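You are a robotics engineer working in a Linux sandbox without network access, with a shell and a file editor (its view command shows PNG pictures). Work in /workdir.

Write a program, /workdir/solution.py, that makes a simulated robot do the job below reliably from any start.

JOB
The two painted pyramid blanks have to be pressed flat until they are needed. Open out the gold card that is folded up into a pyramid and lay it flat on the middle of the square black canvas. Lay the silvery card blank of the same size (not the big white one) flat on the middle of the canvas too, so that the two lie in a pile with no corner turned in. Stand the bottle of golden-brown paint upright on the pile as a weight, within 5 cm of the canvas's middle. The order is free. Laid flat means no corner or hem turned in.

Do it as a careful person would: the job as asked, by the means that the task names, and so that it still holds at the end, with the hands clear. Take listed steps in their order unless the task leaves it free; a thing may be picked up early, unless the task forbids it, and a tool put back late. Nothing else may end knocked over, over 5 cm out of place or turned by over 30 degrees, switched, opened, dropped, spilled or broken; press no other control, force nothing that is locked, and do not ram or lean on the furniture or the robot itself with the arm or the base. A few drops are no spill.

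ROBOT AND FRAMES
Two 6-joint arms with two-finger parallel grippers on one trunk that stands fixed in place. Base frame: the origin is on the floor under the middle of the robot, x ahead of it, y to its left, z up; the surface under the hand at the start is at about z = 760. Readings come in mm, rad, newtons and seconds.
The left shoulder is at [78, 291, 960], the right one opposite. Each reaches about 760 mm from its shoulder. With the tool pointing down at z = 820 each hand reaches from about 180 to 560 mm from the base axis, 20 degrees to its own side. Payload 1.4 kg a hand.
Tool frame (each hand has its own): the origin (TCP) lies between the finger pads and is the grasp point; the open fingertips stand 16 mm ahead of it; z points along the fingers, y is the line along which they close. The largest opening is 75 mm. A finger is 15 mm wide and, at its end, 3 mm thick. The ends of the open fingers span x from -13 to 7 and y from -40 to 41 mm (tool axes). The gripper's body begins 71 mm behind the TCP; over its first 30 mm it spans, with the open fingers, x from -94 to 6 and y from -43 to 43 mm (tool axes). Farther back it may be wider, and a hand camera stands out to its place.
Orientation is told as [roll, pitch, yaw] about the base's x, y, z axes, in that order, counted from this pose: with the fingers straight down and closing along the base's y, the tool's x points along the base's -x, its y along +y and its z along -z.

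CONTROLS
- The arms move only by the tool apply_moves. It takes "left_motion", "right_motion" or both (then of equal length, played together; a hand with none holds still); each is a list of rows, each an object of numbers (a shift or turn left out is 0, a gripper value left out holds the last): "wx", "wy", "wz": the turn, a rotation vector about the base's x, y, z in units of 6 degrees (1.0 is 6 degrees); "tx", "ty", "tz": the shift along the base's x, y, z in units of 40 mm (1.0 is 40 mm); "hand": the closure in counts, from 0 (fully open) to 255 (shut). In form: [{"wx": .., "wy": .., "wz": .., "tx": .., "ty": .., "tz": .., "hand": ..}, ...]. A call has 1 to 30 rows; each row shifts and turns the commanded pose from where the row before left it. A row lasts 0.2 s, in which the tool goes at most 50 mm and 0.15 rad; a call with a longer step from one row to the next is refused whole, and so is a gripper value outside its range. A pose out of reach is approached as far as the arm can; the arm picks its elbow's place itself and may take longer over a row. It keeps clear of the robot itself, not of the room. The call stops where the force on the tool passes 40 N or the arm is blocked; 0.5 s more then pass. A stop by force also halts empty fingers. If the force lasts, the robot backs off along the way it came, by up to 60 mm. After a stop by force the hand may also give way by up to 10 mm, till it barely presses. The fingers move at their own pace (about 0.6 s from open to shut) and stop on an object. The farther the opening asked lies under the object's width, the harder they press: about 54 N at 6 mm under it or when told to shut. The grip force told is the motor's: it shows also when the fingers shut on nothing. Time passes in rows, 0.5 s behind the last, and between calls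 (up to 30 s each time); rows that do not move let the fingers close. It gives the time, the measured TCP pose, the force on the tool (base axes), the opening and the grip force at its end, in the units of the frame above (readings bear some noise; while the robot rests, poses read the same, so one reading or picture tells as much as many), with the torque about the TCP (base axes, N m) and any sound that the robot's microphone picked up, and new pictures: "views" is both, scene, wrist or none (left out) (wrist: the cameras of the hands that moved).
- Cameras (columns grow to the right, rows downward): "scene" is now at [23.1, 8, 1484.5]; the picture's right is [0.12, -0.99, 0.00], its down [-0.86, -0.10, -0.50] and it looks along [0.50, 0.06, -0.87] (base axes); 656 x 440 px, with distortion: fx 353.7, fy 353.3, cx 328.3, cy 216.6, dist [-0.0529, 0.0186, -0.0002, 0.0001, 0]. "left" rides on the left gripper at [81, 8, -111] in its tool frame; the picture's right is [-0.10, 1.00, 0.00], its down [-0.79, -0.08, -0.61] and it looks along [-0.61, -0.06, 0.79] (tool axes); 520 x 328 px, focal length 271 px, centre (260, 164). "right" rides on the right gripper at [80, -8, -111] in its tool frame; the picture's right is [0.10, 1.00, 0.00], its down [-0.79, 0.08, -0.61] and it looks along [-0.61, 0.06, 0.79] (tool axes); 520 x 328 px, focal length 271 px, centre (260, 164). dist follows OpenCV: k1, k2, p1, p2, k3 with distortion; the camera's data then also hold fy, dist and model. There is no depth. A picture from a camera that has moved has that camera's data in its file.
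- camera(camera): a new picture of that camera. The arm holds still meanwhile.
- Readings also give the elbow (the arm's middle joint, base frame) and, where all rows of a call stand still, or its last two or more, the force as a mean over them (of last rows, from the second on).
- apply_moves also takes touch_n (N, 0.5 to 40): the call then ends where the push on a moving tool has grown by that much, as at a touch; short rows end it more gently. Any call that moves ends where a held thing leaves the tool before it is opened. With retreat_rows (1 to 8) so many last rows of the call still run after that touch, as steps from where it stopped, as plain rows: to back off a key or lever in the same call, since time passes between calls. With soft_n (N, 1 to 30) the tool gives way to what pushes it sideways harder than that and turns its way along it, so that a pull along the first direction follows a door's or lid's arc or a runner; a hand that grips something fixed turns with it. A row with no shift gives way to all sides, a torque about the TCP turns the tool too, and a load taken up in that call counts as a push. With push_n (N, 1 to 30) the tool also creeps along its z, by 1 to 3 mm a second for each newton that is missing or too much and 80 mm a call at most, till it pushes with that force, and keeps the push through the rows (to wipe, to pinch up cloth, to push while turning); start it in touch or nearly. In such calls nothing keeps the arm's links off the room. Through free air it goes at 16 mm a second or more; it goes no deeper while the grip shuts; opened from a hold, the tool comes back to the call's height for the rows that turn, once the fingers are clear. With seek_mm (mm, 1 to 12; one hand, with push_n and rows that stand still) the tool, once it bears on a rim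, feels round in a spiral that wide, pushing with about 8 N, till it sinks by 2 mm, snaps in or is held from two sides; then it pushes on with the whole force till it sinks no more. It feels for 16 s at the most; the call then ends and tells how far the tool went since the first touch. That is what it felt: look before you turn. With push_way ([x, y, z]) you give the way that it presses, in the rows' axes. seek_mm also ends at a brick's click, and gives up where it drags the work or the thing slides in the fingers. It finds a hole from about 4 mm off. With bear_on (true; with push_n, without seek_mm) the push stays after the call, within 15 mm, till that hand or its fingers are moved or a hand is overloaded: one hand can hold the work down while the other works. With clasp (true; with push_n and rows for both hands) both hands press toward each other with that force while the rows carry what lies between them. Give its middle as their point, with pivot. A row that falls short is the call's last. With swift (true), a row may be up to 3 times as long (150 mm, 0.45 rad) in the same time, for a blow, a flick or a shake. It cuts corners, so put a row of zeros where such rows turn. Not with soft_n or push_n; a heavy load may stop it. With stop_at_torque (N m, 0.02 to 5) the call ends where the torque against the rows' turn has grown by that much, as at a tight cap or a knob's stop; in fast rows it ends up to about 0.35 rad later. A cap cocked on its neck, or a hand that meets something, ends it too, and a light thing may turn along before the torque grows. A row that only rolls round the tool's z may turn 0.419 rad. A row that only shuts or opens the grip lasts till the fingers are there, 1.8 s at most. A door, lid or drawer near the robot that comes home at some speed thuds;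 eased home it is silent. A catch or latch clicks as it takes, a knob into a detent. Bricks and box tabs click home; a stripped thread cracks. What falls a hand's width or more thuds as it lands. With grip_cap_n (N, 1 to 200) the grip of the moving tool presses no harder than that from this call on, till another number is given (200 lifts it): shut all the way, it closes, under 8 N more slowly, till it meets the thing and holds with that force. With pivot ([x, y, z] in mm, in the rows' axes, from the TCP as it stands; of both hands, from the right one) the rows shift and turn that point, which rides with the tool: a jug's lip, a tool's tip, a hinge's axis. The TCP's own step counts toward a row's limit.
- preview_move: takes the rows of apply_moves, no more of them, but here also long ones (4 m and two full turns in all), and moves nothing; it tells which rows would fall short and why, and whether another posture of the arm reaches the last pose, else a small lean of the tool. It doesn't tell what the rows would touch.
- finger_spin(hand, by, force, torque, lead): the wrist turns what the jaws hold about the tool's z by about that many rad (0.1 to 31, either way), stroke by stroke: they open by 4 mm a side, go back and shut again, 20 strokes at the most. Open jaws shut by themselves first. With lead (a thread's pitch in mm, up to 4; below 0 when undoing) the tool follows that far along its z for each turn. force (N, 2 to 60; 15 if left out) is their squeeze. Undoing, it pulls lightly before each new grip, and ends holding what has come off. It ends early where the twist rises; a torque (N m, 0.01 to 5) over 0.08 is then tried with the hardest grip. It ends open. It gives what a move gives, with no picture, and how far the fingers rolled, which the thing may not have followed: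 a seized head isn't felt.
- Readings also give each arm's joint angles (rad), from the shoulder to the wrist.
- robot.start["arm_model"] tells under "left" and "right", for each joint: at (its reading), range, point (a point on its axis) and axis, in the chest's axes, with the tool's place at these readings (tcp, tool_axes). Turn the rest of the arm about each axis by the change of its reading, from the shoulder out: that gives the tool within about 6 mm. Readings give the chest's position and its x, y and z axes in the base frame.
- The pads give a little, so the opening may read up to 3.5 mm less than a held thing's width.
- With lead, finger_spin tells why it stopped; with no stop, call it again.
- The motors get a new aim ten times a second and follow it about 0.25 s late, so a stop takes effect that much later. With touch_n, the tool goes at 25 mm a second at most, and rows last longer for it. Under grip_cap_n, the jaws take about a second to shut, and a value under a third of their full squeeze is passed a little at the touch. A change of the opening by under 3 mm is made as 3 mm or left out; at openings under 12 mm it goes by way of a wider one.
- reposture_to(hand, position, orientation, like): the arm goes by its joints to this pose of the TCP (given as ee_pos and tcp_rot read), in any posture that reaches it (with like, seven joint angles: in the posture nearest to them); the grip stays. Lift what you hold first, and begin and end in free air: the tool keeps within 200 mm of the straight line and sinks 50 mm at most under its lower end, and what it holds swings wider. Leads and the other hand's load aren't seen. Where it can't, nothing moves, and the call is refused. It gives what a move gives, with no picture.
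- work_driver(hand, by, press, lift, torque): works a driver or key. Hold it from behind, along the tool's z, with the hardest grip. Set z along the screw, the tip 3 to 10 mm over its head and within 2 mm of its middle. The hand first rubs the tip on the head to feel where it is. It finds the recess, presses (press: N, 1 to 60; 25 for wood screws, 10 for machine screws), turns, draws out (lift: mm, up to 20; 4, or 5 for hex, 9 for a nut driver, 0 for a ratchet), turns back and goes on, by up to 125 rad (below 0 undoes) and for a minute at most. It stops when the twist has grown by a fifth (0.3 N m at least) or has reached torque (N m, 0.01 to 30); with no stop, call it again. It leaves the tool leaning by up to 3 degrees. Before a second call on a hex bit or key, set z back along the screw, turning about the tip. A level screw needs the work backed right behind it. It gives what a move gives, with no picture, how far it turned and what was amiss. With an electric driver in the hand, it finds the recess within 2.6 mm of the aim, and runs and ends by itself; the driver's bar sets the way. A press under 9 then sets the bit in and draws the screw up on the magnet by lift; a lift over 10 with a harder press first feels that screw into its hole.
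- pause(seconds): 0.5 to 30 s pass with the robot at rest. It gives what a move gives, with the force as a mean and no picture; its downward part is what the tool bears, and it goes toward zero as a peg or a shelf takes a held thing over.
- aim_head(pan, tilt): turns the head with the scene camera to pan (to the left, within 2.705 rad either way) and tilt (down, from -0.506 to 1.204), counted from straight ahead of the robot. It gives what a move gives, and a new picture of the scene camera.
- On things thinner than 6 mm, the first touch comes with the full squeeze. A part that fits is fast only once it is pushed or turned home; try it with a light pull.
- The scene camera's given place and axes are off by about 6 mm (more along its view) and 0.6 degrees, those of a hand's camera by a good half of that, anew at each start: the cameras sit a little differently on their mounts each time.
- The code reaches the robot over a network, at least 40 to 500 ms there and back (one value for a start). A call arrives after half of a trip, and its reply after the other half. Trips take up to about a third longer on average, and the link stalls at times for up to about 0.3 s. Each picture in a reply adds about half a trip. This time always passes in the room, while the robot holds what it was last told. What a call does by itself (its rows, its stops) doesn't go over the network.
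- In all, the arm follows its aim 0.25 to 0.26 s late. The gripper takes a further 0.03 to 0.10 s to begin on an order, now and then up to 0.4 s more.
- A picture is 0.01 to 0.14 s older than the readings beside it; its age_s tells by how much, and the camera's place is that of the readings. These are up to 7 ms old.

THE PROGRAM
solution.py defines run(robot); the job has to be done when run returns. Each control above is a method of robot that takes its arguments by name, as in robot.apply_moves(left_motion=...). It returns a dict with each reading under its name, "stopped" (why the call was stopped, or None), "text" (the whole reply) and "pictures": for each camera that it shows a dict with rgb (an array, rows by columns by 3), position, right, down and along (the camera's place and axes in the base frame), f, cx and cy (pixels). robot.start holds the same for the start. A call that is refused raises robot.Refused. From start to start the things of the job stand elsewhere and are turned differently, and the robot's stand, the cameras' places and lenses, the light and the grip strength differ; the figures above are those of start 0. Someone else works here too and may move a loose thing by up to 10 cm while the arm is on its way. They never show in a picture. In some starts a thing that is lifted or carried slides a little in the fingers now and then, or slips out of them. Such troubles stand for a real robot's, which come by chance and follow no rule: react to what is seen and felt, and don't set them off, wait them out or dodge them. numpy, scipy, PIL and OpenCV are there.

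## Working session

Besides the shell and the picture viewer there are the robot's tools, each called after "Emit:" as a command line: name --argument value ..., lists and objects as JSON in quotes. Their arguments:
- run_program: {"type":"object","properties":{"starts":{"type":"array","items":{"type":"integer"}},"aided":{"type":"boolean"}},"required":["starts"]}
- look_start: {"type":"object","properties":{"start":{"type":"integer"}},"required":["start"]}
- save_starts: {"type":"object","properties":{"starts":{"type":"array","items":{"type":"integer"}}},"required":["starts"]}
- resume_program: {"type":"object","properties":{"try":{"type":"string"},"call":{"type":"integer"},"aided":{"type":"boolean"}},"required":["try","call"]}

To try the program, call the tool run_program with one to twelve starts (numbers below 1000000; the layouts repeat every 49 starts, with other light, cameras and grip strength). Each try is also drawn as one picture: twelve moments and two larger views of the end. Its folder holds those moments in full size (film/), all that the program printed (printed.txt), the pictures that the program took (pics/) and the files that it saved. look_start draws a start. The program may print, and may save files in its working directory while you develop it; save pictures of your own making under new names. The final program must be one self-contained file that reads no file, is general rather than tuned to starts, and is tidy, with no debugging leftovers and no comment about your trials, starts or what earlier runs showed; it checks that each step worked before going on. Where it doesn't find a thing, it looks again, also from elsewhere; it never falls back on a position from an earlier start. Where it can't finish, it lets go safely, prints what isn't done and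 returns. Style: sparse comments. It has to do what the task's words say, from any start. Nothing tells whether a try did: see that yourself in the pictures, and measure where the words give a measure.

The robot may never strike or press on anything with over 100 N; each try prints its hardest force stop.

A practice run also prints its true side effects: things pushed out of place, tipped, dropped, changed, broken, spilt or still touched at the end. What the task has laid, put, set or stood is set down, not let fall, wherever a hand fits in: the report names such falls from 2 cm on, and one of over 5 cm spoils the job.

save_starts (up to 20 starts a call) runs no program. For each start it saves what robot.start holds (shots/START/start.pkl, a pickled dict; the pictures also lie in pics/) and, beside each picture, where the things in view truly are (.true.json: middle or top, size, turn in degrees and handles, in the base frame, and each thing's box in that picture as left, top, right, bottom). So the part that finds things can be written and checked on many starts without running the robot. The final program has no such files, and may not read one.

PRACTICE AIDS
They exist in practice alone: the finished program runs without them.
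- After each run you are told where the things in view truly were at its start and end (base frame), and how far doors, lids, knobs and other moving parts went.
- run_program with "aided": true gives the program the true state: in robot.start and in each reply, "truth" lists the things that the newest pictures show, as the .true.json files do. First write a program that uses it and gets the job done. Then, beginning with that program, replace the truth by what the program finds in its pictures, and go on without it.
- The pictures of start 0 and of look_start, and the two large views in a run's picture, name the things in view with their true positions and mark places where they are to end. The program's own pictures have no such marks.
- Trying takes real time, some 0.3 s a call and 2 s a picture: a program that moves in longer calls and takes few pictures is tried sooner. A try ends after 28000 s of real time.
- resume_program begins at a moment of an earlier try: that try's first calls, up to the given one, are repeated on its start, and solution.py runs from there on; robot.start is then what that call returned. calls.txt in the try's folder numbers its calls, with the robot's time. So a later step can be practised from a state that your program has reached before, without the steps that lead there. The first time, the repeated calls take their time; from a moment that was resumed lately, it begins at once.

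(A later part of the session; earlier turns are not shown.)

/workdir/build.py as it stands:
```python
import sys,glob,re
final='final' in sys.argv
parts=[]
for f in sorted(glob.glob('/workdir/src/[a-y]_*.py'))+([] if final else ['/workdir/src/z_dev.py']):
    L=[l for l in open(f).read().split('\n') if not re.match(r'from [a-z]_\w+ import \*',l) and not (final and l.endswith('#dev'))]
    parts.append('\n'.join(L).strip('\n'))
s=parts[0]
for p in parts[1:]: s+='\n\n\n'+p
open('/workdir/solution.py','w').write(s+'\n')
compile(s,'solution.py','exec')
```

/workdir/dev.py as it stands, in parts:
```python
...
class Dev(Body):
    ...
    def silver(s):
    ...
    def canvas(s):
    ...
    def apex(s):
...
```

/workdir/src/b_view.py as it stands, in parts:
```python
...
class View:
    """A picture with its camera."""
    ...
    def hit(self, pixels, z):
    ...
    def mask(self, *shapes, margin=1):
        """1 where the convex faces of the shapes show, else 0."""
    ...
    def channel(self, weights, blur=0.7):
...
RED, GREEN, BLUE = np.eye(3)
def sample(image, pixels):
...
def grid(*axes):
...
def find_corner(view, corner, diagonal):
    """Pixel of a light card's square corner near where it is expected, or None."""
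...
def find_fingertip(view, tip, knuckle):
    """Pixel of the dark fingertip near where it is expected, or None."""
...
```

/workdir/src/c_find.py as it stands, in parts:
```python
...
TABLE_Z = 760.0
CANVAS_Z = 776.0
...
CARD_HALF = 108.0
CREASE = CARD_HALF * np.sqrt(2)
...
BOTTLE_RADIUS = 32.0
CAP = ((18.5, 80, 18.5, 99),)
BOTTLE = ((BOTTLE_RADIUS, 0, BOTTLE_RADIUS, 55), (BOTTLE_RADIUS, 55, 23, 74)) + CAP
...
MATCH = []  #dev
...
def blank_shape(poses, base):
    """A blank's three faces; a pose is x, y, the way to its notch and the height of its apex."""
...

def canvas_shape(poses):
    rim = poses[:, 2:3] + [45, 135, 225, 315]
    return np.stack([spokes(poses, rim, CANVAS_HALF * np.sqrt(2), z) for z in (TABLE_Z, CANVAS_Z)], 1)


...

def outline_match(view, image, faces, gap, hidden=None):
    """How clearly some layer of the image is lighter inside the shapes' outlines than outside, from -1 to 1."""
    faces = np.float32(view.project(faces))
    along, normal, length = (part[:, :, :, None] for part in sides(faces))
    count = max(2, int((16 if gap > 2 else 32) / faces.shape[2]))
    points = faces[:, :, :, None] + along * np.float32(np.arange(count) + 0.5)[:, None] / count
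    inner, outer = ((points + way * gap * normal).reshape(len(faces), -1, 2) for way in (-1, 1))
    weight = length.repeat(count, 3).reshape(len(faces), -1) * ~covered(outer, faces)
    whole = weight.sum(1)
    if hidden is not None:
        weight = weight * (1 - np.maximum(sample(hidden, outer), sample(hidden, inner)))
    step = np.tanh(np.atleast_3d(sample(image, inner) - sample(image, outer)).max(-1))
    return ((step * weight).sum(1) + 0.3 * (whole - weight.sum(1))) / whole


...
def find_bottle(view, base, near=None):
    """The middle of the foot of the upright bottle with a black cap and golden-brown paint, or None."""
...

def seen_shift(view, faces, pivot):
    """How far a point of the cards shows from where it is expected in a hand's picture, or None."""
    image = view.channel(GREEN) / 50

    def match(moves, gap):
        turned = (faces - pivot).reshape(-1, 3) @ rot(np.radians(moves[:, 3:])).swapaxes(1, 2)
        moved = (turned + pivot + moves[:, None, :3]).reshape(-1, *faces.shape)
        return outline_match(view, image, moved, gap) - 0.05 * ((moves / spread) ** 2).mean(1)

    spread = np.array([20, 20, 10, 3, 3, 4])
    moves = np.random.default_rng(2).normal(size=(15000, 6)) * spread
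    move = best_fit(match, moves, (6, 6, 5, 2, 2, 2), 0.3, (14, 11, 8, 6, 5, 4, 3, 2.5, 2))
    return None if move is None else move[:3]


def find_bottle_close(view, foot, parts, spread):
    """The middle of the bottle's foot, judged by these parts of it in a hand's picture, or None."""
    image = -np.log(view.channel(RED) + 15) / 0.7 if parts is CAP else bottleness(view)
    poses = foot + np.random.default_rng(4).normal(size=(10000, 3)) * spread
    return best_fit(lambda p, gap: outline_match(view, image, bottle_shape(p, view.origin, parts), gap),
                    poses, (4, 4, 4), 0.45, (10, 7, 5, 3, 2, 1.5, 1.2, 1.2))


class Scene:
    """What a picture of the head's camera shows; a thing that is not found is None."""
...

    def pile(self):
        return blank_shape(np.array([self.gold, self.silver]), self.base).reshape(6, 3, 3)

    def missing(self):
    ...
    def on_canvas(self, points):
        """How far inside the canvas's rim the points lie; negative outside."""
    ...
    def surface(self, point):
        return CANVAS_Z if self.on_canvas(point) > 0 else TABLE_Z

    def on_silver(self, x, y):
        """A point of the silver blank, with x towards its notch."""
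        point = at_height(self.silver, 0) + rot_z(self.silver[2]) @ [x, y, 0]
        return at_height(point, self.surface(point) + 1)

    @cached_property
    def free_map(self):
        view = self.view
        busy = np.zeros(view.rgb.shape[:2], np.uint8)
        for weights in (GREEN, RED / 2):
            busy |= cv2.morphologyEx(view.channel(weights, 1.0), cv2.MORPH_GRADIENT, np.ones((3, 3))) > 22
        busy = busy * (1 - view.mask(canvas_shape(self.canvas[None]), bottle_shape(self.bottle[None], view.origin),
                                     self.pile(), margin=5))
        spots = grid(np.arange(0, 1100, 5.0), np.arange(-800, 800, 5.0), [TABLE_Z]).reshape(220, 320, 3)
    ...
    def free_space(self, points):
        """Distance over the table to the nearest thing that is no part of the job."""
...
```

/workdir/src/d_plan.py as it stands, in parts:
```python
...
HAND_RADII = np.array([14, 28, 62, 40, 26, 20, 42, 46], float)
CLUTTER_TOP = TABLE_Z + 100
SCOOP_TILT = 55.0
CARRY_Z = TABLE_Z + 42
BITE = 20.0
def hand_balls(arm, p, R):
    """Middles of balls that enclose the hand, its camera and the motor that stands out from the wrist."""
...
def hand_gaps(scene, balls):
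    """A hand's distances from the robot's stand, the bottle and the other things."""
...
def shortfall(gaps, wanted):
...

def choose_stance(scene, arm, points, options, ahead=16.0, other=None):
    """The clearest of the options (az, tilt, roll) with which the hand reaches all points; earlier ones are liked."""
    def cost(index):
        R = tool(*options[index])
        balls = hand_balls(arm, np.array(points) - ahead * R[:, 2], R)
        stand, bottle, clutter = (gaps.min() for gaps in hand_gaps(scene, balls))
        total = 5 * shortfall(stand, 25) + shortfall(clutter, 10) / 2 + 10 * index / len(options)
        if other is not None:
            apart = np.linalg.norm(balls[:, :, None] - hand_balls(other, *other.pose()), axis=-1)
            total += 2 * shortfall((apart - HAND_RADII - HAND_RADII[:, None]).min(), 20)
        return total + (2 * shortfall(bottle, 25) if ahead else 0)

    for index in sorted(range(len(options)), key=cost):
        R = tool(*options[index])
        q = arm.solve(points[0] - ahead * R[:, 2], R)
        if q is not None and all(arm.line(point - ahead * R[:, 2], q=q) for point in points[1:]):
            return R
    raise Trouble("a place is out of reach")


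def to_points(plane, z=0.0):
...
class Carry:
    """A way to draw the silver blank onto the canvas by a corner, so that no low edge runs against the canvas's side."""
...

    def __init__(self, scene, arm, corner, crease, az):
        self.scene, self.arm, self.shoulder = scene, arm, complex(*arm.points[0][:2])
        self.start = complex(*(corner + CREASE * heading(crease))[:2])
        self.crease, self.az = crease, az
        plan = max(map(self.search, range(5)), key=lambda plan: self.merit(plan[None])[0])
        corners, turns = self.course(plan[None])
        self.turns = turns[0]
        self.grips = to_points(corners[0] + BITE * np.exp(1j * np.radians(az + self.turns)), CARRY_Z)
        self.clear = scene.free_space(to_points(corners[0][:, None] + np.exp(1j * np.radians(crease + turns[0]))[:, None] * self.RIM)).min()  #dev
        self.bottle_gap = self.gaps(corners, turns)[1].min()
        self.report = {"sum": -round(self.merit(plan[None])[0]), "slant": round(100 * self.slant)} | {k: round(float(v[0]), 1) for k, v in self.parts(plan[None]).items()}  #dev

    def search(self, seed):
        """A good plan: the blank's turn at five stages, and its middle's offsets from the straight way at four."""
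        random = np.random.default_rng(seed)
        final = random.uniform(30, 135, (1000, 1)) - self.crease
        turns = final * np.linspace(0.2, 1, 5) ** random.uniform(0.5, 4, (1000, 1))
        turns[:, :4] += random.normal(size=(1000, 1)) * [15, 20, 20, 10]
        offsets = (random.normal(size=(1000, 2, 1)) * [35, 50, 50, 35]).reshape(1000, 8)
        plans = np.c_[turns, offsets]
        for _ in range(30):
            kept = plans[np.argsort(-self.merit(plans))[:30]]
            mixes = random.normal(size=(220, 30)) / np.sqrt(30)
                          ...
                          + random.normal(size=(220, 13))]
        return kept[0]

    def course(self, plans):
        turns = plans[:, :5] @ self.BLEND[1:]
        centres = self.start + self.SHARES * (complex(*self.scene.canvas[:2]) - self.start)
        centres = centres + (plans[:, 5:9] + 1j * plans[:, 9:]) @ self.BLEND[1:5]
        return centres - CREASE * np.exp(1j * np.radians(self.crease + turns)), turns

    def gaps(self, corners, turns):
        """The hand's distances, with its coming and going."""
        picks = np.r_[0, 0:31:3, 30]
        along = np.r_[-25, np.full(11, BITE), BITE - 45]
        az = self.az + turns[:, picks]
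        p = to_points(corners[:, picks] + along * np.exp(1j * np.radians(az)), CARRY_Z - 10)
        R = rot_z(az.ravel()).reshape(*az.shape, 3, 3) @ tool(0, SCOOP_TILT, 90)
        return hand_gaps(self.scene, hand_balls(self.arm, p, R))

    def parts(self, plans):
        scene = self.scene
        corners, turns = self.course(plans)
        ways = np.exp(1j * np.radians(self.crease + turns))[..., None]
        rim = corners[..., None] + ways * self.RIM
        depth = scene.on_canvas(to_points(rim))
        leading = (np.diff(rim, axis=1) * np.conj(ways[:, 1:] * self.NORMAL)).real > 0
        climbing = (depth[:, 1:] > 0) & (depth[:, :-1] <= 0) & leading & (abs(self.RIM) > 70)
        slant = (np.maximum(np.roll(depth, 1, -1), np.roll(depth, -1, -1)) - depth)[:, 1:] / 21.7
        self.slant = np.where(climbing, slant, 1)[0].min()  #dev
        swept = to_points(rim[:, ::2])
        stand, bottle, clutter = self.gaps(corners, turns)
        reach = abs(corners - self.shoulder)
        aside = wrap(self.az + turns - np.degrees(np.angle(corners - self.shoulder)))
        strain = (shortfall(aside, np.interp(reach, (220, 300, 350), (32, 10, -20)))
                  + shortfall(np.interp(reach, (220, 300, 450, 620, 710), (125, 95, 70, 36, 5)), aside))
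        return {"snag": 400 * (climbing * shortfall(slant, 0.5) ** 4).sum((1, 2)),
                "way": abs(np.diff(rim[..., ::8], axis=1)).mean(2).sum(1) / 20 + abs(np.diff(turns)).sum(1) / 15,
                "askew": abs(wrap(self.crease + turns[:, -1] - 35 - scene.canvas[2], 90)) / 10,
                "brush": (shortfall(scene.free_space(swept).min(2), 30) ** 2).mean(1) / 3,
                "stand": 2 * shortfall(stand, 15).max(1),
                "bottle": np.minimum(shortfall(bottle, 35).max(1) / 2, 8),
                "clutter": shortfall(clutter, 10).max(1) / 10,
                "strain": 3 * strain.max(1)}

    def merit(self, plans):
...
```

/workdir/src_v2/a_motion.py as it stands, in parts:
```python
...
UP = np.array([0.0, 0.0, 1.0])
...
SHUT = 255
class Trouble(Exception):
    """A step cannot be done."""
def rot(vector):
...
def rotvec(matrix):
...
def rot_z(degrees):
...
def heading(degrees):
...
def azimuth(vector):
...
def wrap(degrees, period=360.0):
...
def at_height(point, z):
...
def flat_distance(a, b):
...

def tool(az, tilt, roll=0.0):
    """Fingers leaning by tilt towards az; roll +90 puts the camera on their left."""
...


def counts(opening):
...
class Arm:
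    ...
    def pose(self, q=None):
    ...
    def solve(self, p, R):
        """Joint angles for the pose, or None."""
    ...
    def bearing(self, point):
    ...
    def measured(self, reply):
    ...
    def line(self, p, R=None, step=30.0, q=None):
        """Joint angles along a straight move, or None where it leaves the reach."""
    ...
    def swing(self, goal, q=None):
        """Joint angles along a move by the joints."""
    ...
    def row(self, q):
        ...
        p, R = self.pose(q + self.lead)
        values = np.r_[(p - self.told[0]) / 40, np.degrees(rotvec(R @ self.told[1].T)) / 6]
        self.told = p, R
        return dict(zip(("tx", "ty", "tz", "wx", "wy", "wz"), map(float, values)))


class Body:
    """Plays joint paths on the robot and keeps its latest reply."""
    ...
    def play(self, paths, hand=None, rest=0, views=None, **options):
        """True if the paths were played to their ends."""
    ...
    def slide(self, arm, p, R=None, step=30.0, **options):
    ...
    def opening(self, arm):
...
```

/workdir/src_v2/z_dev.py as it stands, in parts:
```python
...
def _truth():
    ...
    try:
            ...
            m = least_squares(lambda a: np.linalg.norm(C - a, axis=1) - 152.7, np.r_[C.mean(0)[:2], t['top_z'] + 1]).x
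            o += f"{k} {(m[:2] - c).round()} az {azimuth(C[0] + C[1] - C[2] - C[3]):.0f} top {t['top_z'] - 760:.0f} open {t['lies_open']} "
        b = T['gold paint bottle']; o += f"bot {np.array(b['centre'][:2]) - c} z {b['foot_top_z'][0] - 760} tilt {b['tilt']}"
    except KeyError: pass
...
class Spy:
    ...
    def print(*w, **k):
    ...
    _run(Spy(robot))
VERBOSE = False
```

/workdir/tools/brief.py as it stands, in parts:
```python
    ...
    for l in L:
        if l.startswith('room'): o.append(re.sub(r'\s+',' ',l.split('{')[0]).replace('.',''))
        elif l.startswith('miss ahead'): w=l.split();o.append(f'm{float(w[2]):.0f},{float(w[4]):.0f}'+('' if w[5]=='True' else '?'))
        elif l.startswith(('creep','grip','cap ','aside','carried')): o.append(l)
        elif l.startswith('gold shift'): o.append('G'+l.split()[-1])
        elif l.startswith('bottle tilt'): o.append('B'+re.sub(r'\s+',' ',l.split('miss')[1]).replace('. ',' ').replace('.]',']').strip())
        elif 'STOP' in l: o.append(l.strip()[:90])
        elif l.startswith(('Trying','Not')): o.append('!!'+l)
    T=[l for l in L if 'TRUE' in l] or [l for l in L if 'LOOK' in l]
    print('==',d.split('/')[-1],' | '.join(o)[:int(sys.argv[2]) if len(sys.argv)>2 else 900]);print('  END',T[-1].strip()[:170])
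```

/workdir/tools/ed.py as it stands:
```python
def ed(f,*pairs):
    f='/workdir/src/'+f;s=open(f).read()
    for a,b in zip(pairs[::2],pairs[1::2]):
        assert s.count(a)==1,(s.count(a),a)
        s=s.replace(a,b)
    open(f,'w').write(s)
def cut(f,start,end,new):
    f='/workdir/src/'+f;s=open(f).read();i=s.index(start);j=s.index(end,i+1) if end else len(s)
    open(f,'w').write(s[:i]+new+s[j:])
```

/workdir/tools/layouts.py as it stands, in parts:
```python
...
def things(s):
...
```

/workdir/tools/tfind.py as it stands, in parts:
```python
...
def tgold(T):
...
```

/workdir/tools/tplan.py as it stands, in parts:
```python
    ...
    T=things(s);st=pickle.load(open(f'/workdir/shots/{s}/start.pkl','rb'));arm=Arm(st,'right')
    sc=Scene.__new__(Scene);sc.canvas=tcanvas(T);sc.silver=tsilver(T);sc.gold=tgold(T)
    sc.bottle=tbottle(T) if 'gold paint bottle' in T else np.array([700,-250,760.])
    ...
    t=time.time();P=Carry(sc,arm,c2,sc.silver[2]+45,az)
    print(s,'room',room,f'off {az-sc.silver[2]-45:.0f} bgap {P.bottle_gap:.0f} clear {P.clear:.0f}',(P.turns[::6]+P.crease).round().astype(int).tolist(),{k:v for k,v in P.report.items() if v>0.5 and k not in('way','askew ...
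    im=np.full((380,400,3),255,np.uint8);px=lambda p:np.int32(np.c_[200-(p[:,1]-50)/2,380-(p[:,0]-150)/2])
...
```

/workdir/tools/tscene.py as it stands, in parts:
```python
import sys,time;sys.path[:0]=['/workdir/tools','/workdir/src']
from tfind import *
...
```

View /workdir/view/a.png

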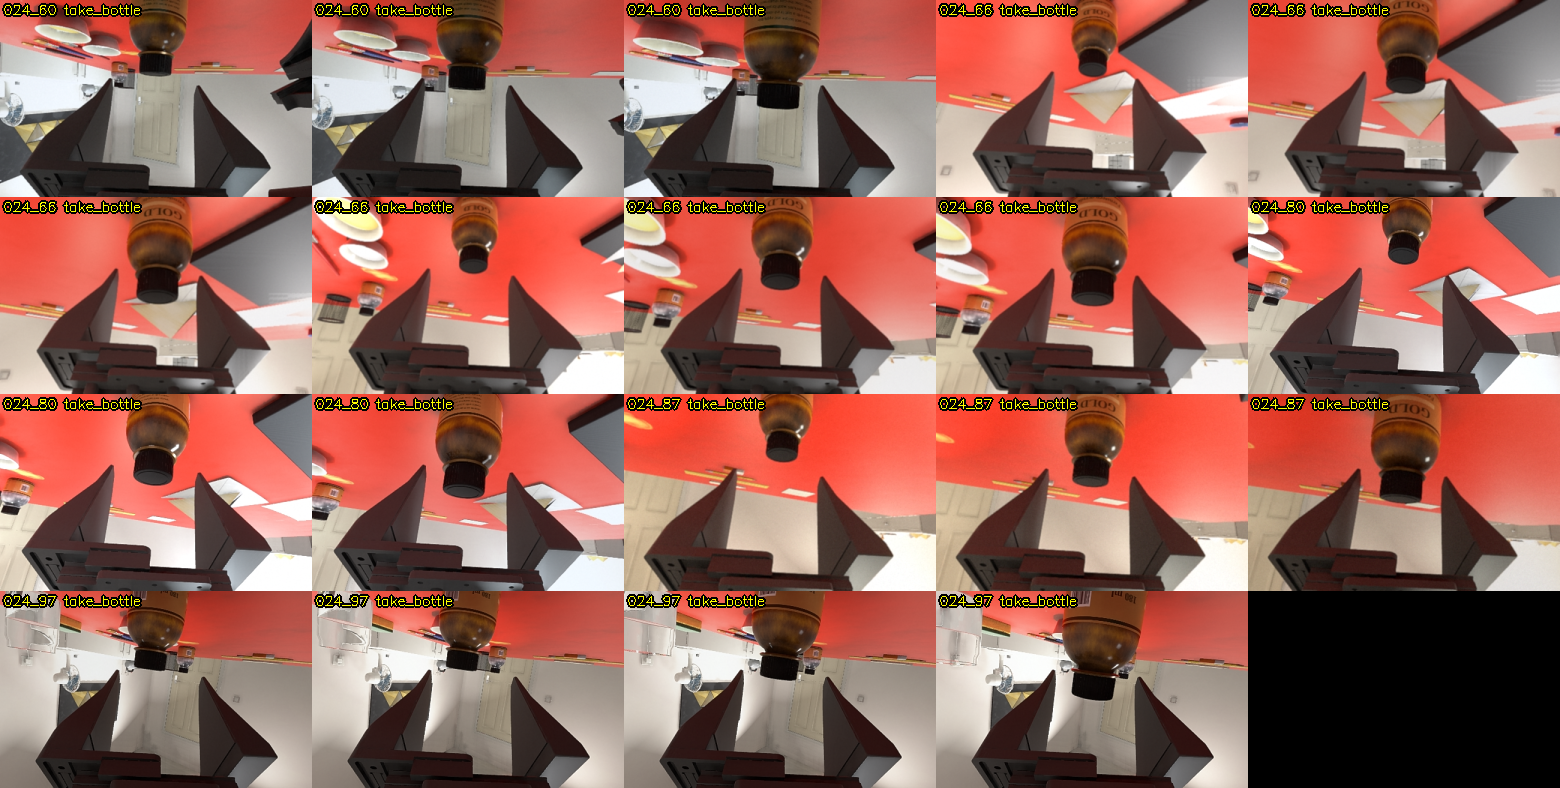

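```bash
cd /workdir; python - <<'E'
import sys;sys.path.insert(0,'tools')
from ed import *
ed('a_motion.py','''        values = np.r_[(p - self.told[0]) / 40, np.degrees(rotvec(R @ self.told[1].T)) / 6]
        self.told = p, R
''','''        shift, turn = capped(p - self.told[0], 49), capped(rotvec(R @ self.told[1].T), 0.147)
        self.told = self.told[0] + shift, rot(turn) @ self.told[1]
        values = np.r_[shift / 40, np.degrees(turn) / 6]
''','''def tool(az''','''def capped(vector, length):
    return vector * length / max(np.linalg.norm(vector), length)


def tool(az''')
ed('c_find.py','''def outline_match(view, image, faces, gap, hidden=None):''','''def outline_match(view, image, faces, gap, hidden=None):''',
'''    if hidden is not None:
        weight = weight * (1 - np.maximum(sample(hidden, outer), sample(hidden, inner)))
''','''    weight = weight * (abs(outer / view.centre - 1).max(-1) < 0.98)
    if hidden is not None:
        weight = weight * (1 - np.maximum(sample(hidden, outer), sample(hidden, inner)))
''',
'''def seen_shift(view, faces, pivot):''','''def seen_shift(view, faces, pivot, fingers):''',
'''    image = view.channel(GREEN) / 50

''','''    image, hidden = view.channel(GREEN) / 50, view.mask(fingers)

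''','outline_match(view, image, moved, gap) -','outline_match(view, image, moved, gap, hidden) -','(6, 6, 5, 2, 2, 2), 0.3,','(6, 6, 5, 2, 2, 2), 0.4,',
'poses, (4, 4, 4), 0.45,','poses, (4, 4, 4), 0.42,',
'''    def pile(self):''','''    def miss(self, blank):
        """The way from a blank's middle, halfway between its apex and its centre of area, to the canvas's."""
        return at_height(self.middle - at_height(blank, 0) + 12 * heading(blank[2]), 0)

    def pile(self):''',
'''def canvas_shape(poses):''','''def on_blank(pose, points):
    """How far inside a blank's outline the points lie; negative outside."""
    faces = blank_shape(pose[None], 0.0)[0, ..., :2]
    outline = np.float32(np.r_[faces[0, :2], faces[:, 2]])
    return np.array([cv2.pointPolygonTest(outline, (x, y), True) for x, y in points[:, :2].tolist()])


def canvas_shape(poses):''')
cut('d_plan.py','''    def __init__(self, scene, arm, corner, crease, az):''','''    def search(self''','''    def __init__(self, scene, arm, corner, crease, az):
        self.scene, self.arm, self.shoulder = scene, arm, complex(*arm.points[0][:2])
        self.start = complex(*(corner + CREASE * heading(crease))[:2])
        self.crease, self.az = crease, az
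        riders = (blank_shape(scene.gold[None], 0.0)[0, :, 1:].reshape(-1, 3) - scene.on_silver(0, 0)) @ rot_z(crease)
        self.outline = np.r_[self.RIM, CREASE + riders[:, 0] + 1j * riders[:, 1]]
        plan = max(map(self.search, range(5)), key=lambda plan: self.merit(plan[None])[0])
        corners, turns = self.course(plan[None])
        self.turns = turns[0]
        self.grips = to_points(corners[0] + BITE * np.exp(1j * np.radians(az + self.turns)), CARRY_Z)
        self.bottle_gap = self.gaps(corners, turns)[1].min()
        self.merit(plan[None])  #dev

''')
cut('d_plan.py','''    def course(self, plans):''',None,'''    def course(self, plans):
        """The held corner's places and the blank's turns along each plan."""
        turns = plans[:, :5] @ self.BLEND[1:]
        goals = complex(*self.scene.canvas[:2]) + 12 * np.exp(1j * np.radians(self.crease - 45 + turns[:, -1:]))
        centres = self.start + self.SHARES * (goals - self.start) + (plans[:, 5:9] + 1j * plans[:, 9:]) @ self.BLEND[1:5]
        return centres - CREASE * np.exp(1j * np.radians(self.crease + turns)), turns

    def gaps(self, corners, turns):
        """Distances of the hand, with its coming and going, and of the cards from the other things."""
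        picks = np.r_[0, 0:31:3, 30]
        along = np.r_[-25, np.full(11, BITE), BITE - 45]
        az = self.az + turns[:, picks]
        p = to_points(corners[:, picks] + along * np.exp(1j * np.radians(az)), CARRY_Z - 10)
        R = rot_z(az.ravel()).reshape(*az.shape, 3, 3) @ tool(0, SCOOP_TILT, 90)
        stand, bottle, clutter = hand_gaps(self.scene, hand_balls(self.arm, p, R))
        swept = corners[:, ::2, None] + np.exp(1j * np.radians(self.crease + turns[:, ::2, None])) * self.outline
        brushed = abs(swept - complex(*self.scene.bottle[:2])).min((1, 2)) - BOTTLE_RADIUS
        return stand.min(1), np.minimum(bottle.min(1), brushed), clutter.min(1), self.scene.free_space(to_points(swept)).min(2)

    def merit(self, plans):
        corners, turns = self.course(plans)
        ways = np.exp(1j * np.radians(self.crease + turns))[..., None]
        rim = corners[..., None] + ways * self.RIM
        depth = self.scene.on_canvas(to_points(rim))
        # A low edge rides up the canvas's side only if it meets it aslant, its lifted end first.
        leading = (np.diff(rim, axis=1) * np.conj(ways[:, 1:] * self.NORMAL)).real > 0
        climbing = (depth[:, 1:] > 0) & (depth[:, :-1] <= 0) & leading & (abs(self.RIM) > 70)
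        slant = (np.maximum(np.roll(depth, 1, -1), np.roll(depth, -1, -1)) - depth)[:, 1:] / 21.7
        snag = 400 * (climbing * shortfall(slant, 0.5) ** 4).sum((1, 2))
        # The wrist's joints limit how far the fingers can point aside of the arm.
        reach = abs(corners - self.shoulder)
        aside = wrap(self.az + turns - np.degrees(np.angle(corners - self.shoulder)))
        strain = (shortfall(aside, np.interp(reach, (220, 300, 350), (32, 10, -20)))
                  + shortfall(np.interp(reach, (220, 300, 450, 620, 710), (125, 95, 70, 36, 5)), aside)).max(1)
        way = abs(np.diff(rim[..., ::8], axis=1)).mean(2).sum(1) / 20 + abs(np.diff(turns)).sum(1) / 15
        askew = abs(wrap(self.crease + turns[:, -1] - 35 - self.scene.canvas[2], 90)) / 10
        stand, bottle, clutter, beside = self.gaps(corners, turns)
        crowding = (2 * shortfall(stand, 15) + np.minimum(shortfall(bottle, 35) / 2, 8) + shortfall(clutter, 10) / 10
                    + (shortfall(beside, 30) ** 2).mean(1) / 3)
        self.report = dict(slant=round(100 * np.where(climbing, slant, 1)[0].min()), strain=round(strain[0]), stand=round(stand[0]), clutter=round(clutter[0]), beside=round(beside[0].min()))  #dev
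        return -(snag + 3 * strain + way + askew + crowding)
''')
ed('d_plan.py','''def choose_stance(scene, arm, points, options, ahead=16.0, other=None):''','''def choose_stance(scene, arm, other, points, options, ahead=16.0):''',
'''        total = 5 * shortfall(stand, 25) + shortfall(clutter, 10) / 2 + 10 * index / len(options)
        if other is not None:
            apart = np.linalg.norm(balls[:, :, None] - hand_balls(other, *other.pose()), axis=-1)
            total += 2 * shortfall((apart - HAND_RADII - HAND_RADII[:, None]).min(), 20)
        return total + (2 * shortfall(bottle, 25) if ahead else 0)
''','''        apart = np.linalg.norm(balls[:, :, None] - hand_balls(other, *other.pose()), axis=-1)
        return (5 * shortfall(stand, 25) + shortfall(clutter, 10) / 2 + (2 * shortfall(bottle, 25) if ahead else 0)
                + 2 * shortfall((apart - HAND_RADII - HAND_RADII[:, None]).min(), 20) + 10 * index / len(options))
''')
s=open('tools/tplan.py').read().replace(" clear {P.clear:.0f}","").replace("{k:v for k,v in P.report.items() if v>0.5 and k not in('way','askew')}","*P.report.values()").replace("sc.gold=tgold(T)","sc.gold=tgold(T);sc.gold[3]=88")
open('tools/tplan.py','w').write(s)
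E
cat > src/e_job.py <<'E'
from d_plan import *

TRAVEL_Z = 945.0
SCOOP_OPENING = 30.0
CAP_Z = 91.0
PAD = np.array([-4.0, 0.0, 7.0])
SHUT_FINGERS = np.array([[6, 0, 20], [6, -48, -71], [6, 48, -71]], float)
STILL = np.zeros(3)
OPEN_HEIGHT, FLAT_HEIGHT = 62.0, 20.0
TRACE = lambda *words: None  #dev


class Job:
    def __init__(self, robot):
        self.robot, self.body = robot, Body(robot)
        self.left, self.right = self.body.left, self.body.right
        self.mount, self.last, self.felt_table, self.slack = {}, None, TABLE_Z + 8, 14.0

    # Moving and feeling

    def must(self, done):
        if not done:
            raise Trouble("a move was stopped")

    def other(self, arm):
        return self.right if arm is self.left else self.left

    def travel(self, goals, **options):
        """Goes up, over and down to the poses."""
        paths = {}
        for arm, (p, R) in goals.items():
            path, here = [arm.q], arm.pose()[0]
            for back in (0, 25, 50):
                if arm.pose(path[-1])[0][2] < TRAVEL_Z - 10:
                    path += arm.line(at_height(here - back * heading(arm.bearing(here)), TRAVEL_Z), step=25) or []
            q = arm.solve(at_height(p, max(p[2], TRAVEL_Z)), R)
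            if q is None:
                raise Trouble("a place is out of reach")
            path += arm.swing(q, path[-1])
            descent = arm.line(p, q=q)
            paths[arm] = descent and path + descent
        self.must(self.body.play(paths, **options))

    def rest_pose(self, arm, back=0):
        side = 1 if arm is self.left else -1
        return np.array([260 - back, side * 470, 1050]), tool(side * 35, 15)

    def height(self, arm):
        return arm.measured(self.body.reply)[0][2]

    def touch_down(self, arm, press, **options):
        """Lowers the hand till it stops sinking, and leaves it told to go deeper by press."""
        lag = np.inf
        for _ in range(24):
            before = self.height(arm)
            self.body.shift(arm, -7 * UP, step=7.5)
            level = self.height(arm)
            held = level - arm.pose()[0][2] - lag
            if before - level < 2.5 and held > 6:
                break
            lag = min(lag, level - arm.pose()[0][2])
        else:
            raise Trouble("no surface is felt")
        self.body.shift(arm, (held - press) * UP, step=5, rest=1, **options)
        for _ in range(3):
            if self.height(arm) > level + 0.8:
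                self.body.shift(arm, -2 * UP, rest=1, **options)
        TRACE("touch", arm.side, "tip z", round(level + 16 * arm.pose()[1][2, 2]), "lag", round(lag), "held", round(held), "now", round(self.height(arm) - level, 1))  #dev
        return level

    def creep(self, arm, way, level):
        """Slides a fingertip over the table in short steps, easing off where it sticks and sinking where it floats."""
        def behind():
            return (arm.pose()[0] - arm.measured(self.body.reply)[0]) @ way / np.linalg.norm(way)

        steps, usual = int(np.linalg.norm(way) / 6) + 1, behind()
        log = []  #dev
        for _ in range(steps):
            rise = 2.0 if behind() > usual + 4.5 else -1.5 if self.height(arm) > level + 0.8 else 0.0
            self.must(self.body.shift(arm, way / steps + rise * UP, step=4))
            log.append("%.0f/%.1f/%.0f" % (behind() - usual, self.height(arm) - level, np.linalg.norm(self.body.reply["right_contact_force"])))  #dev
        TRACE("creep", *log)  #dev

    # Looking

    def survey(self):
        """Clears the hands away and finds the things, if need be with the head turned elsewhere."""
        for back, pan, tilt in ((0, 0.0, 0.95), (60, -0.25, 0.85), (60, 0.25, 1.05)):
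            self.travel({arm: self.rest_pose(arm, back) for arm in (self.left, self.right)})
            self.robot.aim_head(pan=pan, tilt=tilt)
            scene = self.look()
            if not scene.missing():
                self.last = scene
                return scene
        raise Trouble("not found: " + ", ".join(scene.missing()))

    def look(self):
        return Scene(self.robot.camera(camera="scene")["pictures"]["scene"], self.last)

    def hand_view(self, arm):
        return View(self.body.reply["pictures"][arm.side], arm.measured(self.body.reply)[1] @ self.mount.get(arm, STILL))

    def lower_finger(self, arm, behind=0.0):
        """The point of the lower finger's tip that the hand's camera sees."""
        p, R = arm.measured(self.body.reply)
        return p + R @ [5, -self.body.opening(arm) / 2 - 1.5, 16 - behind]

    def learn_mount(self, arm):
        """Finds how the hand's camera sits from where the lower fingertip shows."""
        view, tip = View(self.body.reply["pictures"][arm.side]), self.lower_finger(arm)
        pixel = find_fingertip(view, tip, self.lower_finger(arm, 40))
        if pixel is not None:
            ray = view.ray(pixel)
            seen = view.origin + ray * np.linalg.norm(tip - view.origin) / np.linalg.norm(ray)
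            self.mount[arm] = (tip - seen) @ arm.measured(self.body.reply)[1]
        TRACE("mount", np.round(self.mount.get(arm, 0), 1))  #dev

    # Drawing the silver blank onto the canvas, with the pyramid riding on it

    def approach(self, corner, crease):
        return crease + np.clip(wrap(self.right.bearing(corner) - crease), -18, 18)

    def room_needed(self, scene, corner, crease):
        """The least shift of the silver blank that lets a finger get at its corner past the canvas."""
        rim = to_points(complex(*corner[:2]) + Carry.RIM * np.exp(1j * np.radians(crease)))

        def cost(shift):
            lane = corner + shift - np.outer(np.arange(0, 71, 10), heading(self.approach(corner + shift, crease)))
            blocked = max(scene.on_canvas(lane).max() + 16, 0)
            if not shift.any():
                return 1000 * blocked
            return (np.linalg.norm(shift) + 20 * blocked + 3 * max(scene.on_canvas(rim + shift).max() + 10, 0)
                    + shortfall(scene.free_space(rim + shift).min(), 15)
                    + 2 * max(flat_distance(corner + shift, self.right.points[0]) - 660, 0))

        return min(grid(np.arange(-40, 111, 10.0), np.arange(-100, 101, 10.0), [0]), key=cost)

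    def fetch_cards(self, scene):
        body = self.body
        corner, crease = scene.on_silver(-CARD_HALF, -CARD_HALF), wrap(scene.silver[2] + 45)
        room = self.room_needed(scene, corner, crease)
        az = self.approach(corner + room, crease)
        carry = Carry(scene, self.right, corner + room, crease, az)
        TRACE("room", room.round(), "az", round(az), "bottle gap", round(carry.bottle_gap), (carry.turns[::6] + crease).round(), carry.report)  #dev
        if carry.bottle_gap < 25 and self.move_bottle_aside(scene, carry.grips):
            return
        self.pin_silver(scene, room)
        pixel = self.hover_at_corner(corner + room, crease, az, not room.any())
        try:
            level = self.scoop_corner(pixel, crease, az)
            self.must(body.shift(self.left, 50 * UP))
            self.travel({self.left: self.rest_pose(self.left)})
            self.draw_silver(scene, carry, level + 20)
        finally:
            body.shift(self.right, 2 * UP, hand=counts(16), rest=3)
            body.shift(self.right, -40 * heading(azimuth(self.right.pose()[1][:, 2])) + 4 * UP, step=10)

    def pin_silver(self, scene, room):
        """Pins the blank with the left hand; if room is needed before its corner, both hands draw it back."""
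        spots = {self.left: scene.on_silver(-70, 64)}
        if room.any():
            spots[self.right] = scene.on_silver(-66, -66)
        goals = {}
        for arm, spot in spots.items():
            points = [spot + 60 * UP, spot, spot + room + 12 * heading(scene.silver[2]), spot + room + 60 * UP]
            options = [(arm.bearing(spot), tilt, 90) for tilt in (40, 46, 52, 58)]
            R = choose_stance(scene, arm, self.other(arm), points, options)
            goals[arm] = spot - 16 * R[:, 2] + 42 * UP, R
        self.travel(goals, hand=SHUT)
        for arm in spots:
            level = self.touch_down(arm, 8)
        if room.any():
            self.felt_table = level + 16 * self.right.pose()[1][2, 2] + TABLE_Z - spots[self.right][2]
            self.must(self.body.play({arm: arm.line(arm.pose()[0] + room, step=8) for arm in spots}))
            self.body.shift(self.right, 45 * UP)

    def hover_at_corner(self, corner, crease, az, from_afar):
        """Holds the open right hand over the blank's corner; gives the corner's pixel in the hand's picture."""
        arm, R = self.right, tool(az, SCOOP_TILT, 90)
        corner = corner + (self.felt_table - TABLE_Z) * UP
        hover = corner - R @ [5, -SCOOP_OPENING / 2 - 1.5, 16] - 25 * heading(az) + 32 * UP
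        options = dict(hand=counts(SCOOP_OPENING), rest=2, views="wrist")
        if from_afar:
            self.travel({arm: (hover, R)}, **options)
        else:
            self.must(self.body.slide(arm, hover, R, **options))
        self.learn_mount(arm)
        pixel = find_corner(self.hand_view(arm), corner, crease)
        if pixel is None:
            raise Trouble("the silver card's corner is not where it was")
        TRACE("hover corner", (self.hand_view(arm).hit(pixel, corner[2] + 2) - corner).round())  #dev
        return pixel

    def scoop_corner(self, pixel, crease, az):
        """Slides the right hand's lower finger under the corner and shuts; gives the hand's height on the table."""
        body, arm, view = self.body, self.right, self.hand_view(self.right)
        ahead, aside = heading(az), heading(az + 90)
        miss = view.hit(pixel, self.felt_table + 3) - self.lower_finger(arm)
        for attempt in range(4):
            body.shift(arm, at_height(miss - 15 * ahead + 5 * aside, -5 if attempt == 0 else 0), step=8)
            level = self.touch_down(arm, 4, views="wrist")
            finger, close = self.lower_finger(arm), self.hand_view(arm)
            corner = view.hit(pixel, finger[2] + 2)
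            seen = find_corner(close, corner, crease)
            if seen is not None and flat_distance(close.hit(seen, corner[2]), corner) < 18:
                view, pixel, corner = close, seen, close.hit(seen, corner[2])
            miss = corner - finger
            TRACE("miss ahead %.1f aside %.1f" % (miss @ ahead, miss @ aside), view is close)  #dev
            if 5 < miss @ ahead < 26 and abs(miss @ aside + 5) < 3.5:
                break
            body.shift(arm, 22 * UP, step=10)
        else:
            raise Trouble("the finger did not come to the silver card's corner")
        self.creep(arm, (miss @ ahead + 9) * ahead, level)
        self.must(body.shift(arm, 13 * ahead + 6 * UP, step=4))
        body.shift(arm, 4 * UP, hand=SHUT, rest=4)
        TRACE("grip", body.opening(arm))  #dev
        if not self.holds_card():
            raise Trouble("the silver card's corner was missed")
        return level

    def holds_card(self):
        return 0.15 < self.body.opening(self.right) < 6

    def draw_silver(self, scene, carry, z):
        body, arm = self.body, self.right
        bottle = find_bottle(View(self.robot.camera(camera="scene")["pictures"]["scene"]), scene.bottle[2])
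        if bottle is not None and 25 < flat_distance(bottle, scene.bottle) < 130:
            raise Trouble("the bottle has been moved")
        self.must(body.slide(arm, at_height(arm.pose()[0], z), step=8))
        p, R = arm.pose()
        path = [arm.q]
        for grip, turn in zip(carry.grips, carry.turns):
            path += arm.line(p + grip - carry.grips[0], rot_z(turn) @ R, 16, path[-1]) or []
        path = path[:int(len(path) * CUT.pop())] if CUT else path  #dev
        drawn = body.play({arm: path}, rest=1)
        for blank in (scene.silver, scene.gold):
            blank[2] += wrap(azimuth(arm.pose()[1][:, 2]) - azimuth(R[:, 2]))
        TRACE("carried", body.opening(arm))  #dev
        if not drawn or not self.holds_card() or CUT == [] and CUT.append(1) is None:  #dev
            raise Trouble("the silver card was not brought all the way")  #dev
        if not drawn or not self.holds_card():
            raise Trouble("the silver card was not brought all the way")
        scene = self.look()
        if scene.silver is not None and 8 < np.linalg.norm(scene.miss(scene.silver)) < 60:
            body.shift(arm, scene.miss(scene.silver), step=8)

    # Pressing and sliding the cards

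    def finger_on(self, scene, arm, spot, press, way=STILL):
        """Presses the shut fingers down on a spot of the cards, in a stance that can slide it the given way."""
        body, side = self.body, 1 if arm is self.right else -1
        options = [(arm.bearing(spot) + side * turn, tilt, side * roll)
                   for tilt in (30, 40, 20) for turn in (20, 40, 0, -20, 65, 90) for roll in (90, -90)]
        low = at_height(spot, scene.surface(spot) - 10)
        R = choose_stance(scene, arm, self.other(arm), [spot + 60 * UP, low, low + way], options)
        over = spot + 30 * UP - 16 * R[:, 2]
        lookouts = [at_height(over + 45 * R[:, 0] - back * R[:, 2], CANVAS_Z + 165) for back in (120, 60, 0)]
        lookout = next((point for point in lookouts if arm.solve(point, R) is not None), over + 60 * UP)
        self.travel({arm: (lookout, R)}, hand=SHUT, rest=2, views="wrist")
        shift = seen_shift(self.hand_view(arm), scene.pile(), spot, lookout + SHUT_FINGERS @ R.T)
        TRACE("gold shift", arm.side, "stance", round(azimuth(R[:, 2]) - arm.bearing(spot)), round(np.degrees(np.arccos(-R[2, 2]))), None if shift is None else shift.round(), round(MATCH[-1], 2))  #dev
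        if shift is None or np.linalg.norm(shift) > 50:
            raise Trouble("the cards are not where they were")
        over += at_height(shift, 0)
        self.must(body.play({arm: arm.line(at_height(over, max(over[2], CANVAS_Z + 125)))}))
        self.must(body.slide(arm, over))
        self.must(body.slide(arm, at_height(over, scene.surface(spot) + 28 - 16 * R[2, 2]), step=7))
        self.touch_down(arm, press)

    def slide_by(self, scene, arm, spot, way):
        self.finger_on(scene, arm, spot, 7, way)
        start = arm.measured(self.body.reply)[0]
        self.must(self.body.shift(arm, way, step=6))
        TRACE("slid", way.round(), (arm.measured(self.body.reply)[0] - start).round())  #dev

    def open_gold(self, scene):
        """A press on its middle face, just behind the apex, spreads the pyramid."""
        self.finger_on(scene, self.left, scene.on_gold(180, 18), 8)

    def slide_gold(self, scene, way):
        """Slides the gold blank, and with it the silver one unless that is pinned."""
        spots = np.array([scene.on_gold(az, radius) for az in range(60, 301, 20) for radius in range(30, 111, 10)])
        margin = np.min([on_blank(scene.gold, spots), scene.on_canvas(spots), scene.on_canvas(spots + way)], 0)
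        merit = 3 * np.minimum(margin, 28) - np.linalg.norm(spots - scene.on_gold(180, 40), axis=1)
        self.slide_by(scene, self.left, spots[merit.argmax()], way)

    def bare_silver(self, scene, way, gold_way=STILL):
        """The spot of the silver blank that stays best on the canvas and beside the gold one, and by how much."""
        spots = np.array([scene.on_silver(x, y) for x, y in grid(*[np.arange(-96, 97, 8)] * 2)])
        margin = np.min([on_blank(scene.silver, spots), scene.on_canvas(spots), scene.on_canvas(spots + way)]
                        + [-on_blank(scene.gold, spots - share * gold_way) for share in (0, 0.5, 1)], 0)
        return spots[margin.argmax()], margin.max()

    # The bottle

    def bottle_stances(self, scene, goal):
        """The right hand's orientations for taking the bottle and for setting it down at the goal."""
        arm = self.right
        for tilt in (30, 38, 46, 54, 62):
            try:
                return [choose_stance(scene, arm, self.left,
                                      [at_height(cap, TRAVEL_Z), cap + 20 * heading(arm.bearing(cap))],
                                      [(arm.bearing(cap) + turn, tilt, 0) for turn in (0, 15, -15, 30, -30, 45, 60)], 0)
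                        for cap in (scene.bottle + CAP_Z * UP, goal + CAP_Z * UP)]
            except Trouble:
                continue
        raise Trouble("the bottle is out of reach")

    def take_bottle(self, foot, R):
        """Nears the bottle's cap look by look and grips it; gives where the hand found the bottle's foot."""
        body, arm = self.body, self.right
        self.travel({arm: (foot + CAP_Z * UP - R @ PAD - 140 * R[:, 2], R)}, hand=0, rest=2, views="wrist")
        if arm not in self.mount:
            self.learn_mount(arm)
        for parts, spread, short in ((BOTTLE, 20, 65), (BOTTLE, 12, 25), (CAP, 8, 0), (CAP, 5, 0), (CAP, 5, 0)):
            seen = find_bottle_close(self.hand_view(arm), foot, parts, spread)
            if seen is None or flat_distance(seen, foot) > 3 * spread:
                raise Trouble("the bottle is not where it was")
            foot = seen
            miss = foot + CAP_Z * UP - R @ PAD - short * R[:, 2] - arm.measured(body.reply)[0]
            TRACE("bottle tilt", round(np.degrees(np.arccos(-R[2, 2]))), "miss", (miss @ R).round(), round(MATCH[-1], 2))  #dev
            if np.linalg.norm(miss) < 3.5:
                break
            self.must(body.shift(arm, miss, step=10 + short / 8, rest=2, views="wrist"))
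        body.grip(arm, SHUT, rest=4)
        TRACE("cap", body.opening(arm))  #dev
        if not self.holds_bottle():
            raise Trouble("the bottle's cap was missed")
        return foot

    def holds_bottle(self):
        return 28 < self.body.opening(self.right) < 42 and self.body.reply["right_finger_force"] > 5

    def bottle_route(self, scene, goal):
        """Places for the bottle's foot: close over the table and the pile, and round other things."""
        shares = np.linspace(0, 1, 25)[:, None]
        straight = scene.bottle + shares * (goal - scene.bottle)
        bow = np.sin(np.pi * shares) * heading(azimuth(goal - scene.bottle) + 90)
        for width in (0, 30, -30, 60, -60, 100, -100):
            feet = straight + width * bow
            free = scene.free_space(feet)
            if free.min() >= min(BOTTLE_RADIUS + 10, free[0] - 5, free[-1] - 5):
                feet[:, 2] = np.interp(scene.on_canvas(feet), (-110, -70), (TABLE_Z, CANVAS_Z + 6)) + 16
                return feet
        return np.array([at_height(foot, CLUTTER_TOP + 16) for foot in straight])

    def move_bottle(self, scene, goal):
        body, arm = self.body, self.right
        first, final = self.bottle_stances(scene, goal)
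        feet = self.bottle_route(scene, goal)
        try:
            shift = at_height(self.take_bottle(scene.bottle, first) - scene.bottle, 0)
            offset, path = arm.pose()[0] - scene.bottle, [arm.q]
            for share, foot in zip(np.linspace(0, 1, len(feet)), feet):
                R = rot(share * rotvec(final @ first.T)) @ first
                path += arm.line(foot + offset - share * shift / 2, R, 20, path[-1]) or []
            carried = body.play({arm: path})
            TRACE("bottle over", body.opening(arm), body.reply["right_finger_force"], "top", feet[:, 2].max())  #dev
            if not carried or not self.holds_bottle():
                raise Trouble("the bottle was not brought all the way")
        finally:
            if self.holds_bottle():
                self.touch_down(arm, 3)
                body.grip(arm, counts(48))
            body.grip(arm, 0, rest=2)
            if self.height(arm) < TRAVEL_Z - 20:
                body.shift(arm, -55 * arm.pose()[1][:, 2], step=12)

    def move_bottle_aside(self, scene, busy):
        """Stands the bottle on a free place far from the busy points; False if it has no better place."""
        spots = grid(np.arange(330, 720, 15.0), np.arange(-450, 0, 15.0), [TABLE_Z])
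        to_busy = np.linalg.norm(spots[:, None, :2] - busy[:, :2], axis=-1).min(1)
        merit = (np.minimum(to_busy, 270) + 3 * np.minimum(scene.free_space(spots), 75)
                 + 3 * np.minimum(-scene.on_canvas(spots), 75) - 0.2 * np.linalg.norm(spots - scene.bottle, axis=1)
                 - 3 * np.maximum(np.linalg.norm((spots - self.right.points[0])[:, :2], axis=1) - 620, 0))
        goal = spots[merit.argmax()]
        TRACE("aside to", goal)  #dev
        if flat_distance(goal, scene.bottle) < 25:
            return False
        self.move_bottle(scene, goal)
        return True

    def weigh_down(self, scene):
        """Holds the springy gold blank flat by a face off the bottle's way, and stands the bottle over its apex."""
        coming = azimuth(scene.bottle - scene.middle) - scene.gold[2]
        face = next(az for az in (180, 270, 90) if abs(wrap(az - coming)) > 65)
        self.finger_on(scene, self.left, scene.on_gold(face, 72), 5)
        self.move_bottle(scene, at_height((scene.gold[:2] + scene.middle[:2]) / 2, CANVAS_Z + 2))

    # The whole job

    def undone(self, scene):
        """What is not as the job asks."""
        checks = {f"the {name} card is not on the canvas's middle": np.linalg.norm(scene.miss(blank)) > self.slack + 14
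                  for name, blank in (("gold", scene.gold), ("silver", scene.silver))}
        checks["the gold card does not lie flat"] = scene.gold[3] > FLAT_HEIGHT
        checks["the bottle does not stand on the canvas's middle"] = flat_distance(scene.bottle, scene.middle) > 34
        return [words for words, failed in checks.items() if failed]

    def next_step(self, scene):
        to_gold, to_silver = scene.miss(scene.gold), scene.miss(scene.silver)
        piled = scene.on_canvas(scene.gold) > 50 and flat_distance(scene.gold, scene.silver) < 80
        if scene.on_canvas(scene.bottle) > -BOTTLE_RADIUS and self.move_bottle_aside(scene, scene.middle[None]):
            return
        if np.linalg.norm(to_silver) > 45 and not piled:
            spot, margin = self.bare_silver(scene, to_silver)
            TRACE("bare", (spot - scene.middle).round(), round(margin))  #dev
            return self.slide_by(scene, self.right, spot, to_silver) if margin > 18 else self.fetch_cards(scene)
        if scene.gold[3] > OPEN_HEIGHT:
            return self.open_gold(scene)
        apart = to_gold - to_silver
        spot, margin = self.bare_silver(scene, STILL, apart)
        if np.linalg.norm(apart) > self.slack + 10 and margin > 14:
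            TRACE("pin", (spot - scene.middle).round(), round(margin))  #dev
            self.slack = min(self.slack + 3, 32)
            self.finger_on(scene, self.right, spot, 9)
            return self.slide_gold(scene, apart)
        if np.linalg.norm(to_gold + to_silver) / 2 > self.slack:
            self.slack = min(self.slack + 3, 32)
            return self.slide_gold(scene, (to_gold + to_silver) / 2)
        return self.weigh_down(scene)


def run(robot):
    job, undone, troubles = Job(robot), ["the things were not found"], 0
    for steps_left in range(20, -1, -1):
        try:
            scene = job.survey()
            undone = job.undone(scene)
            if not undone or not steps_left or troubles > 7:
                break
            job.next_step(scene)
        except (Trouble, robot.Refused) as trouble:
            print("Trouble:", trouble)
            troubles += 1
            if troubles > 9:
                break
            if str(trouble).startswith("not found"): break  #dev
    print("Not done: " + "; ".join(undone) if undone else "Done.")
E
python - <<'E'
import sys;sys.path.insert(0,'/workdir/tools')
from ed import *
ed('c_find.py','''    @cached_property''','''    def on_gold(self, az, radius):
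        """A point of the gold blank; az counts from its notch."""
        height = self.gold[3] * max(1 - radius / CARD_HALF, 0)
        return at_height(self.gold, self.base + height) + radius * heading(self.gold[2] + az)

    @cached_property''')
ed('z_dev.py','''            o += f"{k} {(m[:2] - c).round()} az''','''            o += f"{k} {(m[:2] - c).round()} c{np.linalg.norm(np.array(t['centre'][:2]) - c):.0f} az''','VERBOSE = False','VERBOSE = False\nCUT = None',
"b = T['gold paint bottle'];","w = T.get('big white pyramid blank'); o += f\"w {np.array(w['centre'][:2])} \" if w else ''\n        b = T['gold paint bottle'];")
s=open('/workdir/tools/brief.py').read()
s=s.replace("l.split('{')[0]).replace('.',''))","re.sub(r\"'\\w+': \",'',l)).replace('.',''))").replace("o.append('G'+l.split()[-1])","o.append('G'+l.split()[2][0]+l.split()[-1])").replace("'aside','carried'))","'aside','carried','pin','bare','slid'))").replace("('Trying','Not')","('Trouble','Not')").replace("[:170]","[:200]")
s=s.replace("elif l.startswith(('creep',","elif l.startswith('creep'): o.append('cr%d'%max(int(w.split('/')[2]) for w in l.split()[1:]))\n        elif l.startswith((")
s=s.replace("o.append('B'+re.sub(r'\\s+',' ',l.split('miss')[1]).replace('. ',' ').replace('.]',']').strip())","o.append('B'+l.split()[-1])").replace("' | '.join(o)","re.sub(r' +',' ','|'.join(o)).replace('. ',' ').replace('.]',']')")
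open('/workdir/tools/brief.py','w').write(s)
E
python build.py && python tools/tplan.py 31 23 2 29 12 39 7 0 11 45 && python tools/tscene.py '024' 'survey' 14
```

```text
31 room 0 off 4 bgap -54 [30, 20, 17, 19, 86, 99] 22 0 17 203 25
23 room 0 off 4 bgap -27 [30, 28, 19, 38, 68, 103] 19 0 39 182 25
2 room 10 off 8 bgap 89 [30, 17, 21, 41, 55, 67] 30 0 17 200 24
29 room 20 off 7 bgap 133 [30, 17, 39, 60, 78, 89] 26 0 111 179 28
12 room 0 off 4 bgap -43 [30, 25, 25, 62, 89, 110] 34 0 21 203 25
39 room 0 off 4 bgap 28 [30, 24, 24, 58, 90, 117] 36 0 23 203 25
7 room 0 off 4 bgap 157 [30, 22, 22, 48, 75, 100] 37 0 25 202 20
0 room 0 off 5 bgap 37 [30, 31, 41, 62, 73, 90] 44 0 72 204 20
11 room 0 off -29 bgap 35 [75, 75, 76, 75, 75, 75] 58 0 100 139 24
45 room 0 off 1 bgap 57 [30, 31, 37, 57, 74, 93] 42 0 86 196 20
7.515366315841675
start80 survey c [-5,-5,1] g [-22,-14,0,5] s [-1,-7,-1,0] b [1,0,0] [0.55 0.67 0.79 0.62 0.65]
start80 survey c [-4,-7,1] g [-5,-5,0,2] s [-2,-5,0,0] b [1,0,0] [0.48 0.74 0.78 0.72 0.58]
start80 survey c [-6,-6,2] g [-6,-4,1,2] s [-3,-4,0,0] b [1,0,0] [0.48 0.73 0.78 0.71 0.57]
start97 survey c [1,8,1] g [1,10,0,4] s [-2,10,0,0] b [-1,9,1] [0.81 0.43 0.65 0.72 0.7  0.57]
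```

```bash
cd /workdir; python - <<'E'
import sys;sys.path.insert(0,'/workdir/tools')
from ed import *
ed('e_job.py','''        path = path[:int(len(path) * CUT.pop())] if CUT else path  #dev
        drawn = body.play({arm: path}, rest=1)
''','''        cut = CUT.pop() if CUT else 1  #dev
        path = path[:int(len(path) * cut)]  #dev
        drawn = body.play({arm: path}, rest=1)
        drawn = drawn and cut == 1  #dev
''','''        if not drawn or not self.holds_card() or CUT == [] and CUT.append(1) is None:  #dev
            raise Trouble("the silver card was not brought all the way")  #dev
''','')
E
python build.py
```

```text
(no output)
```

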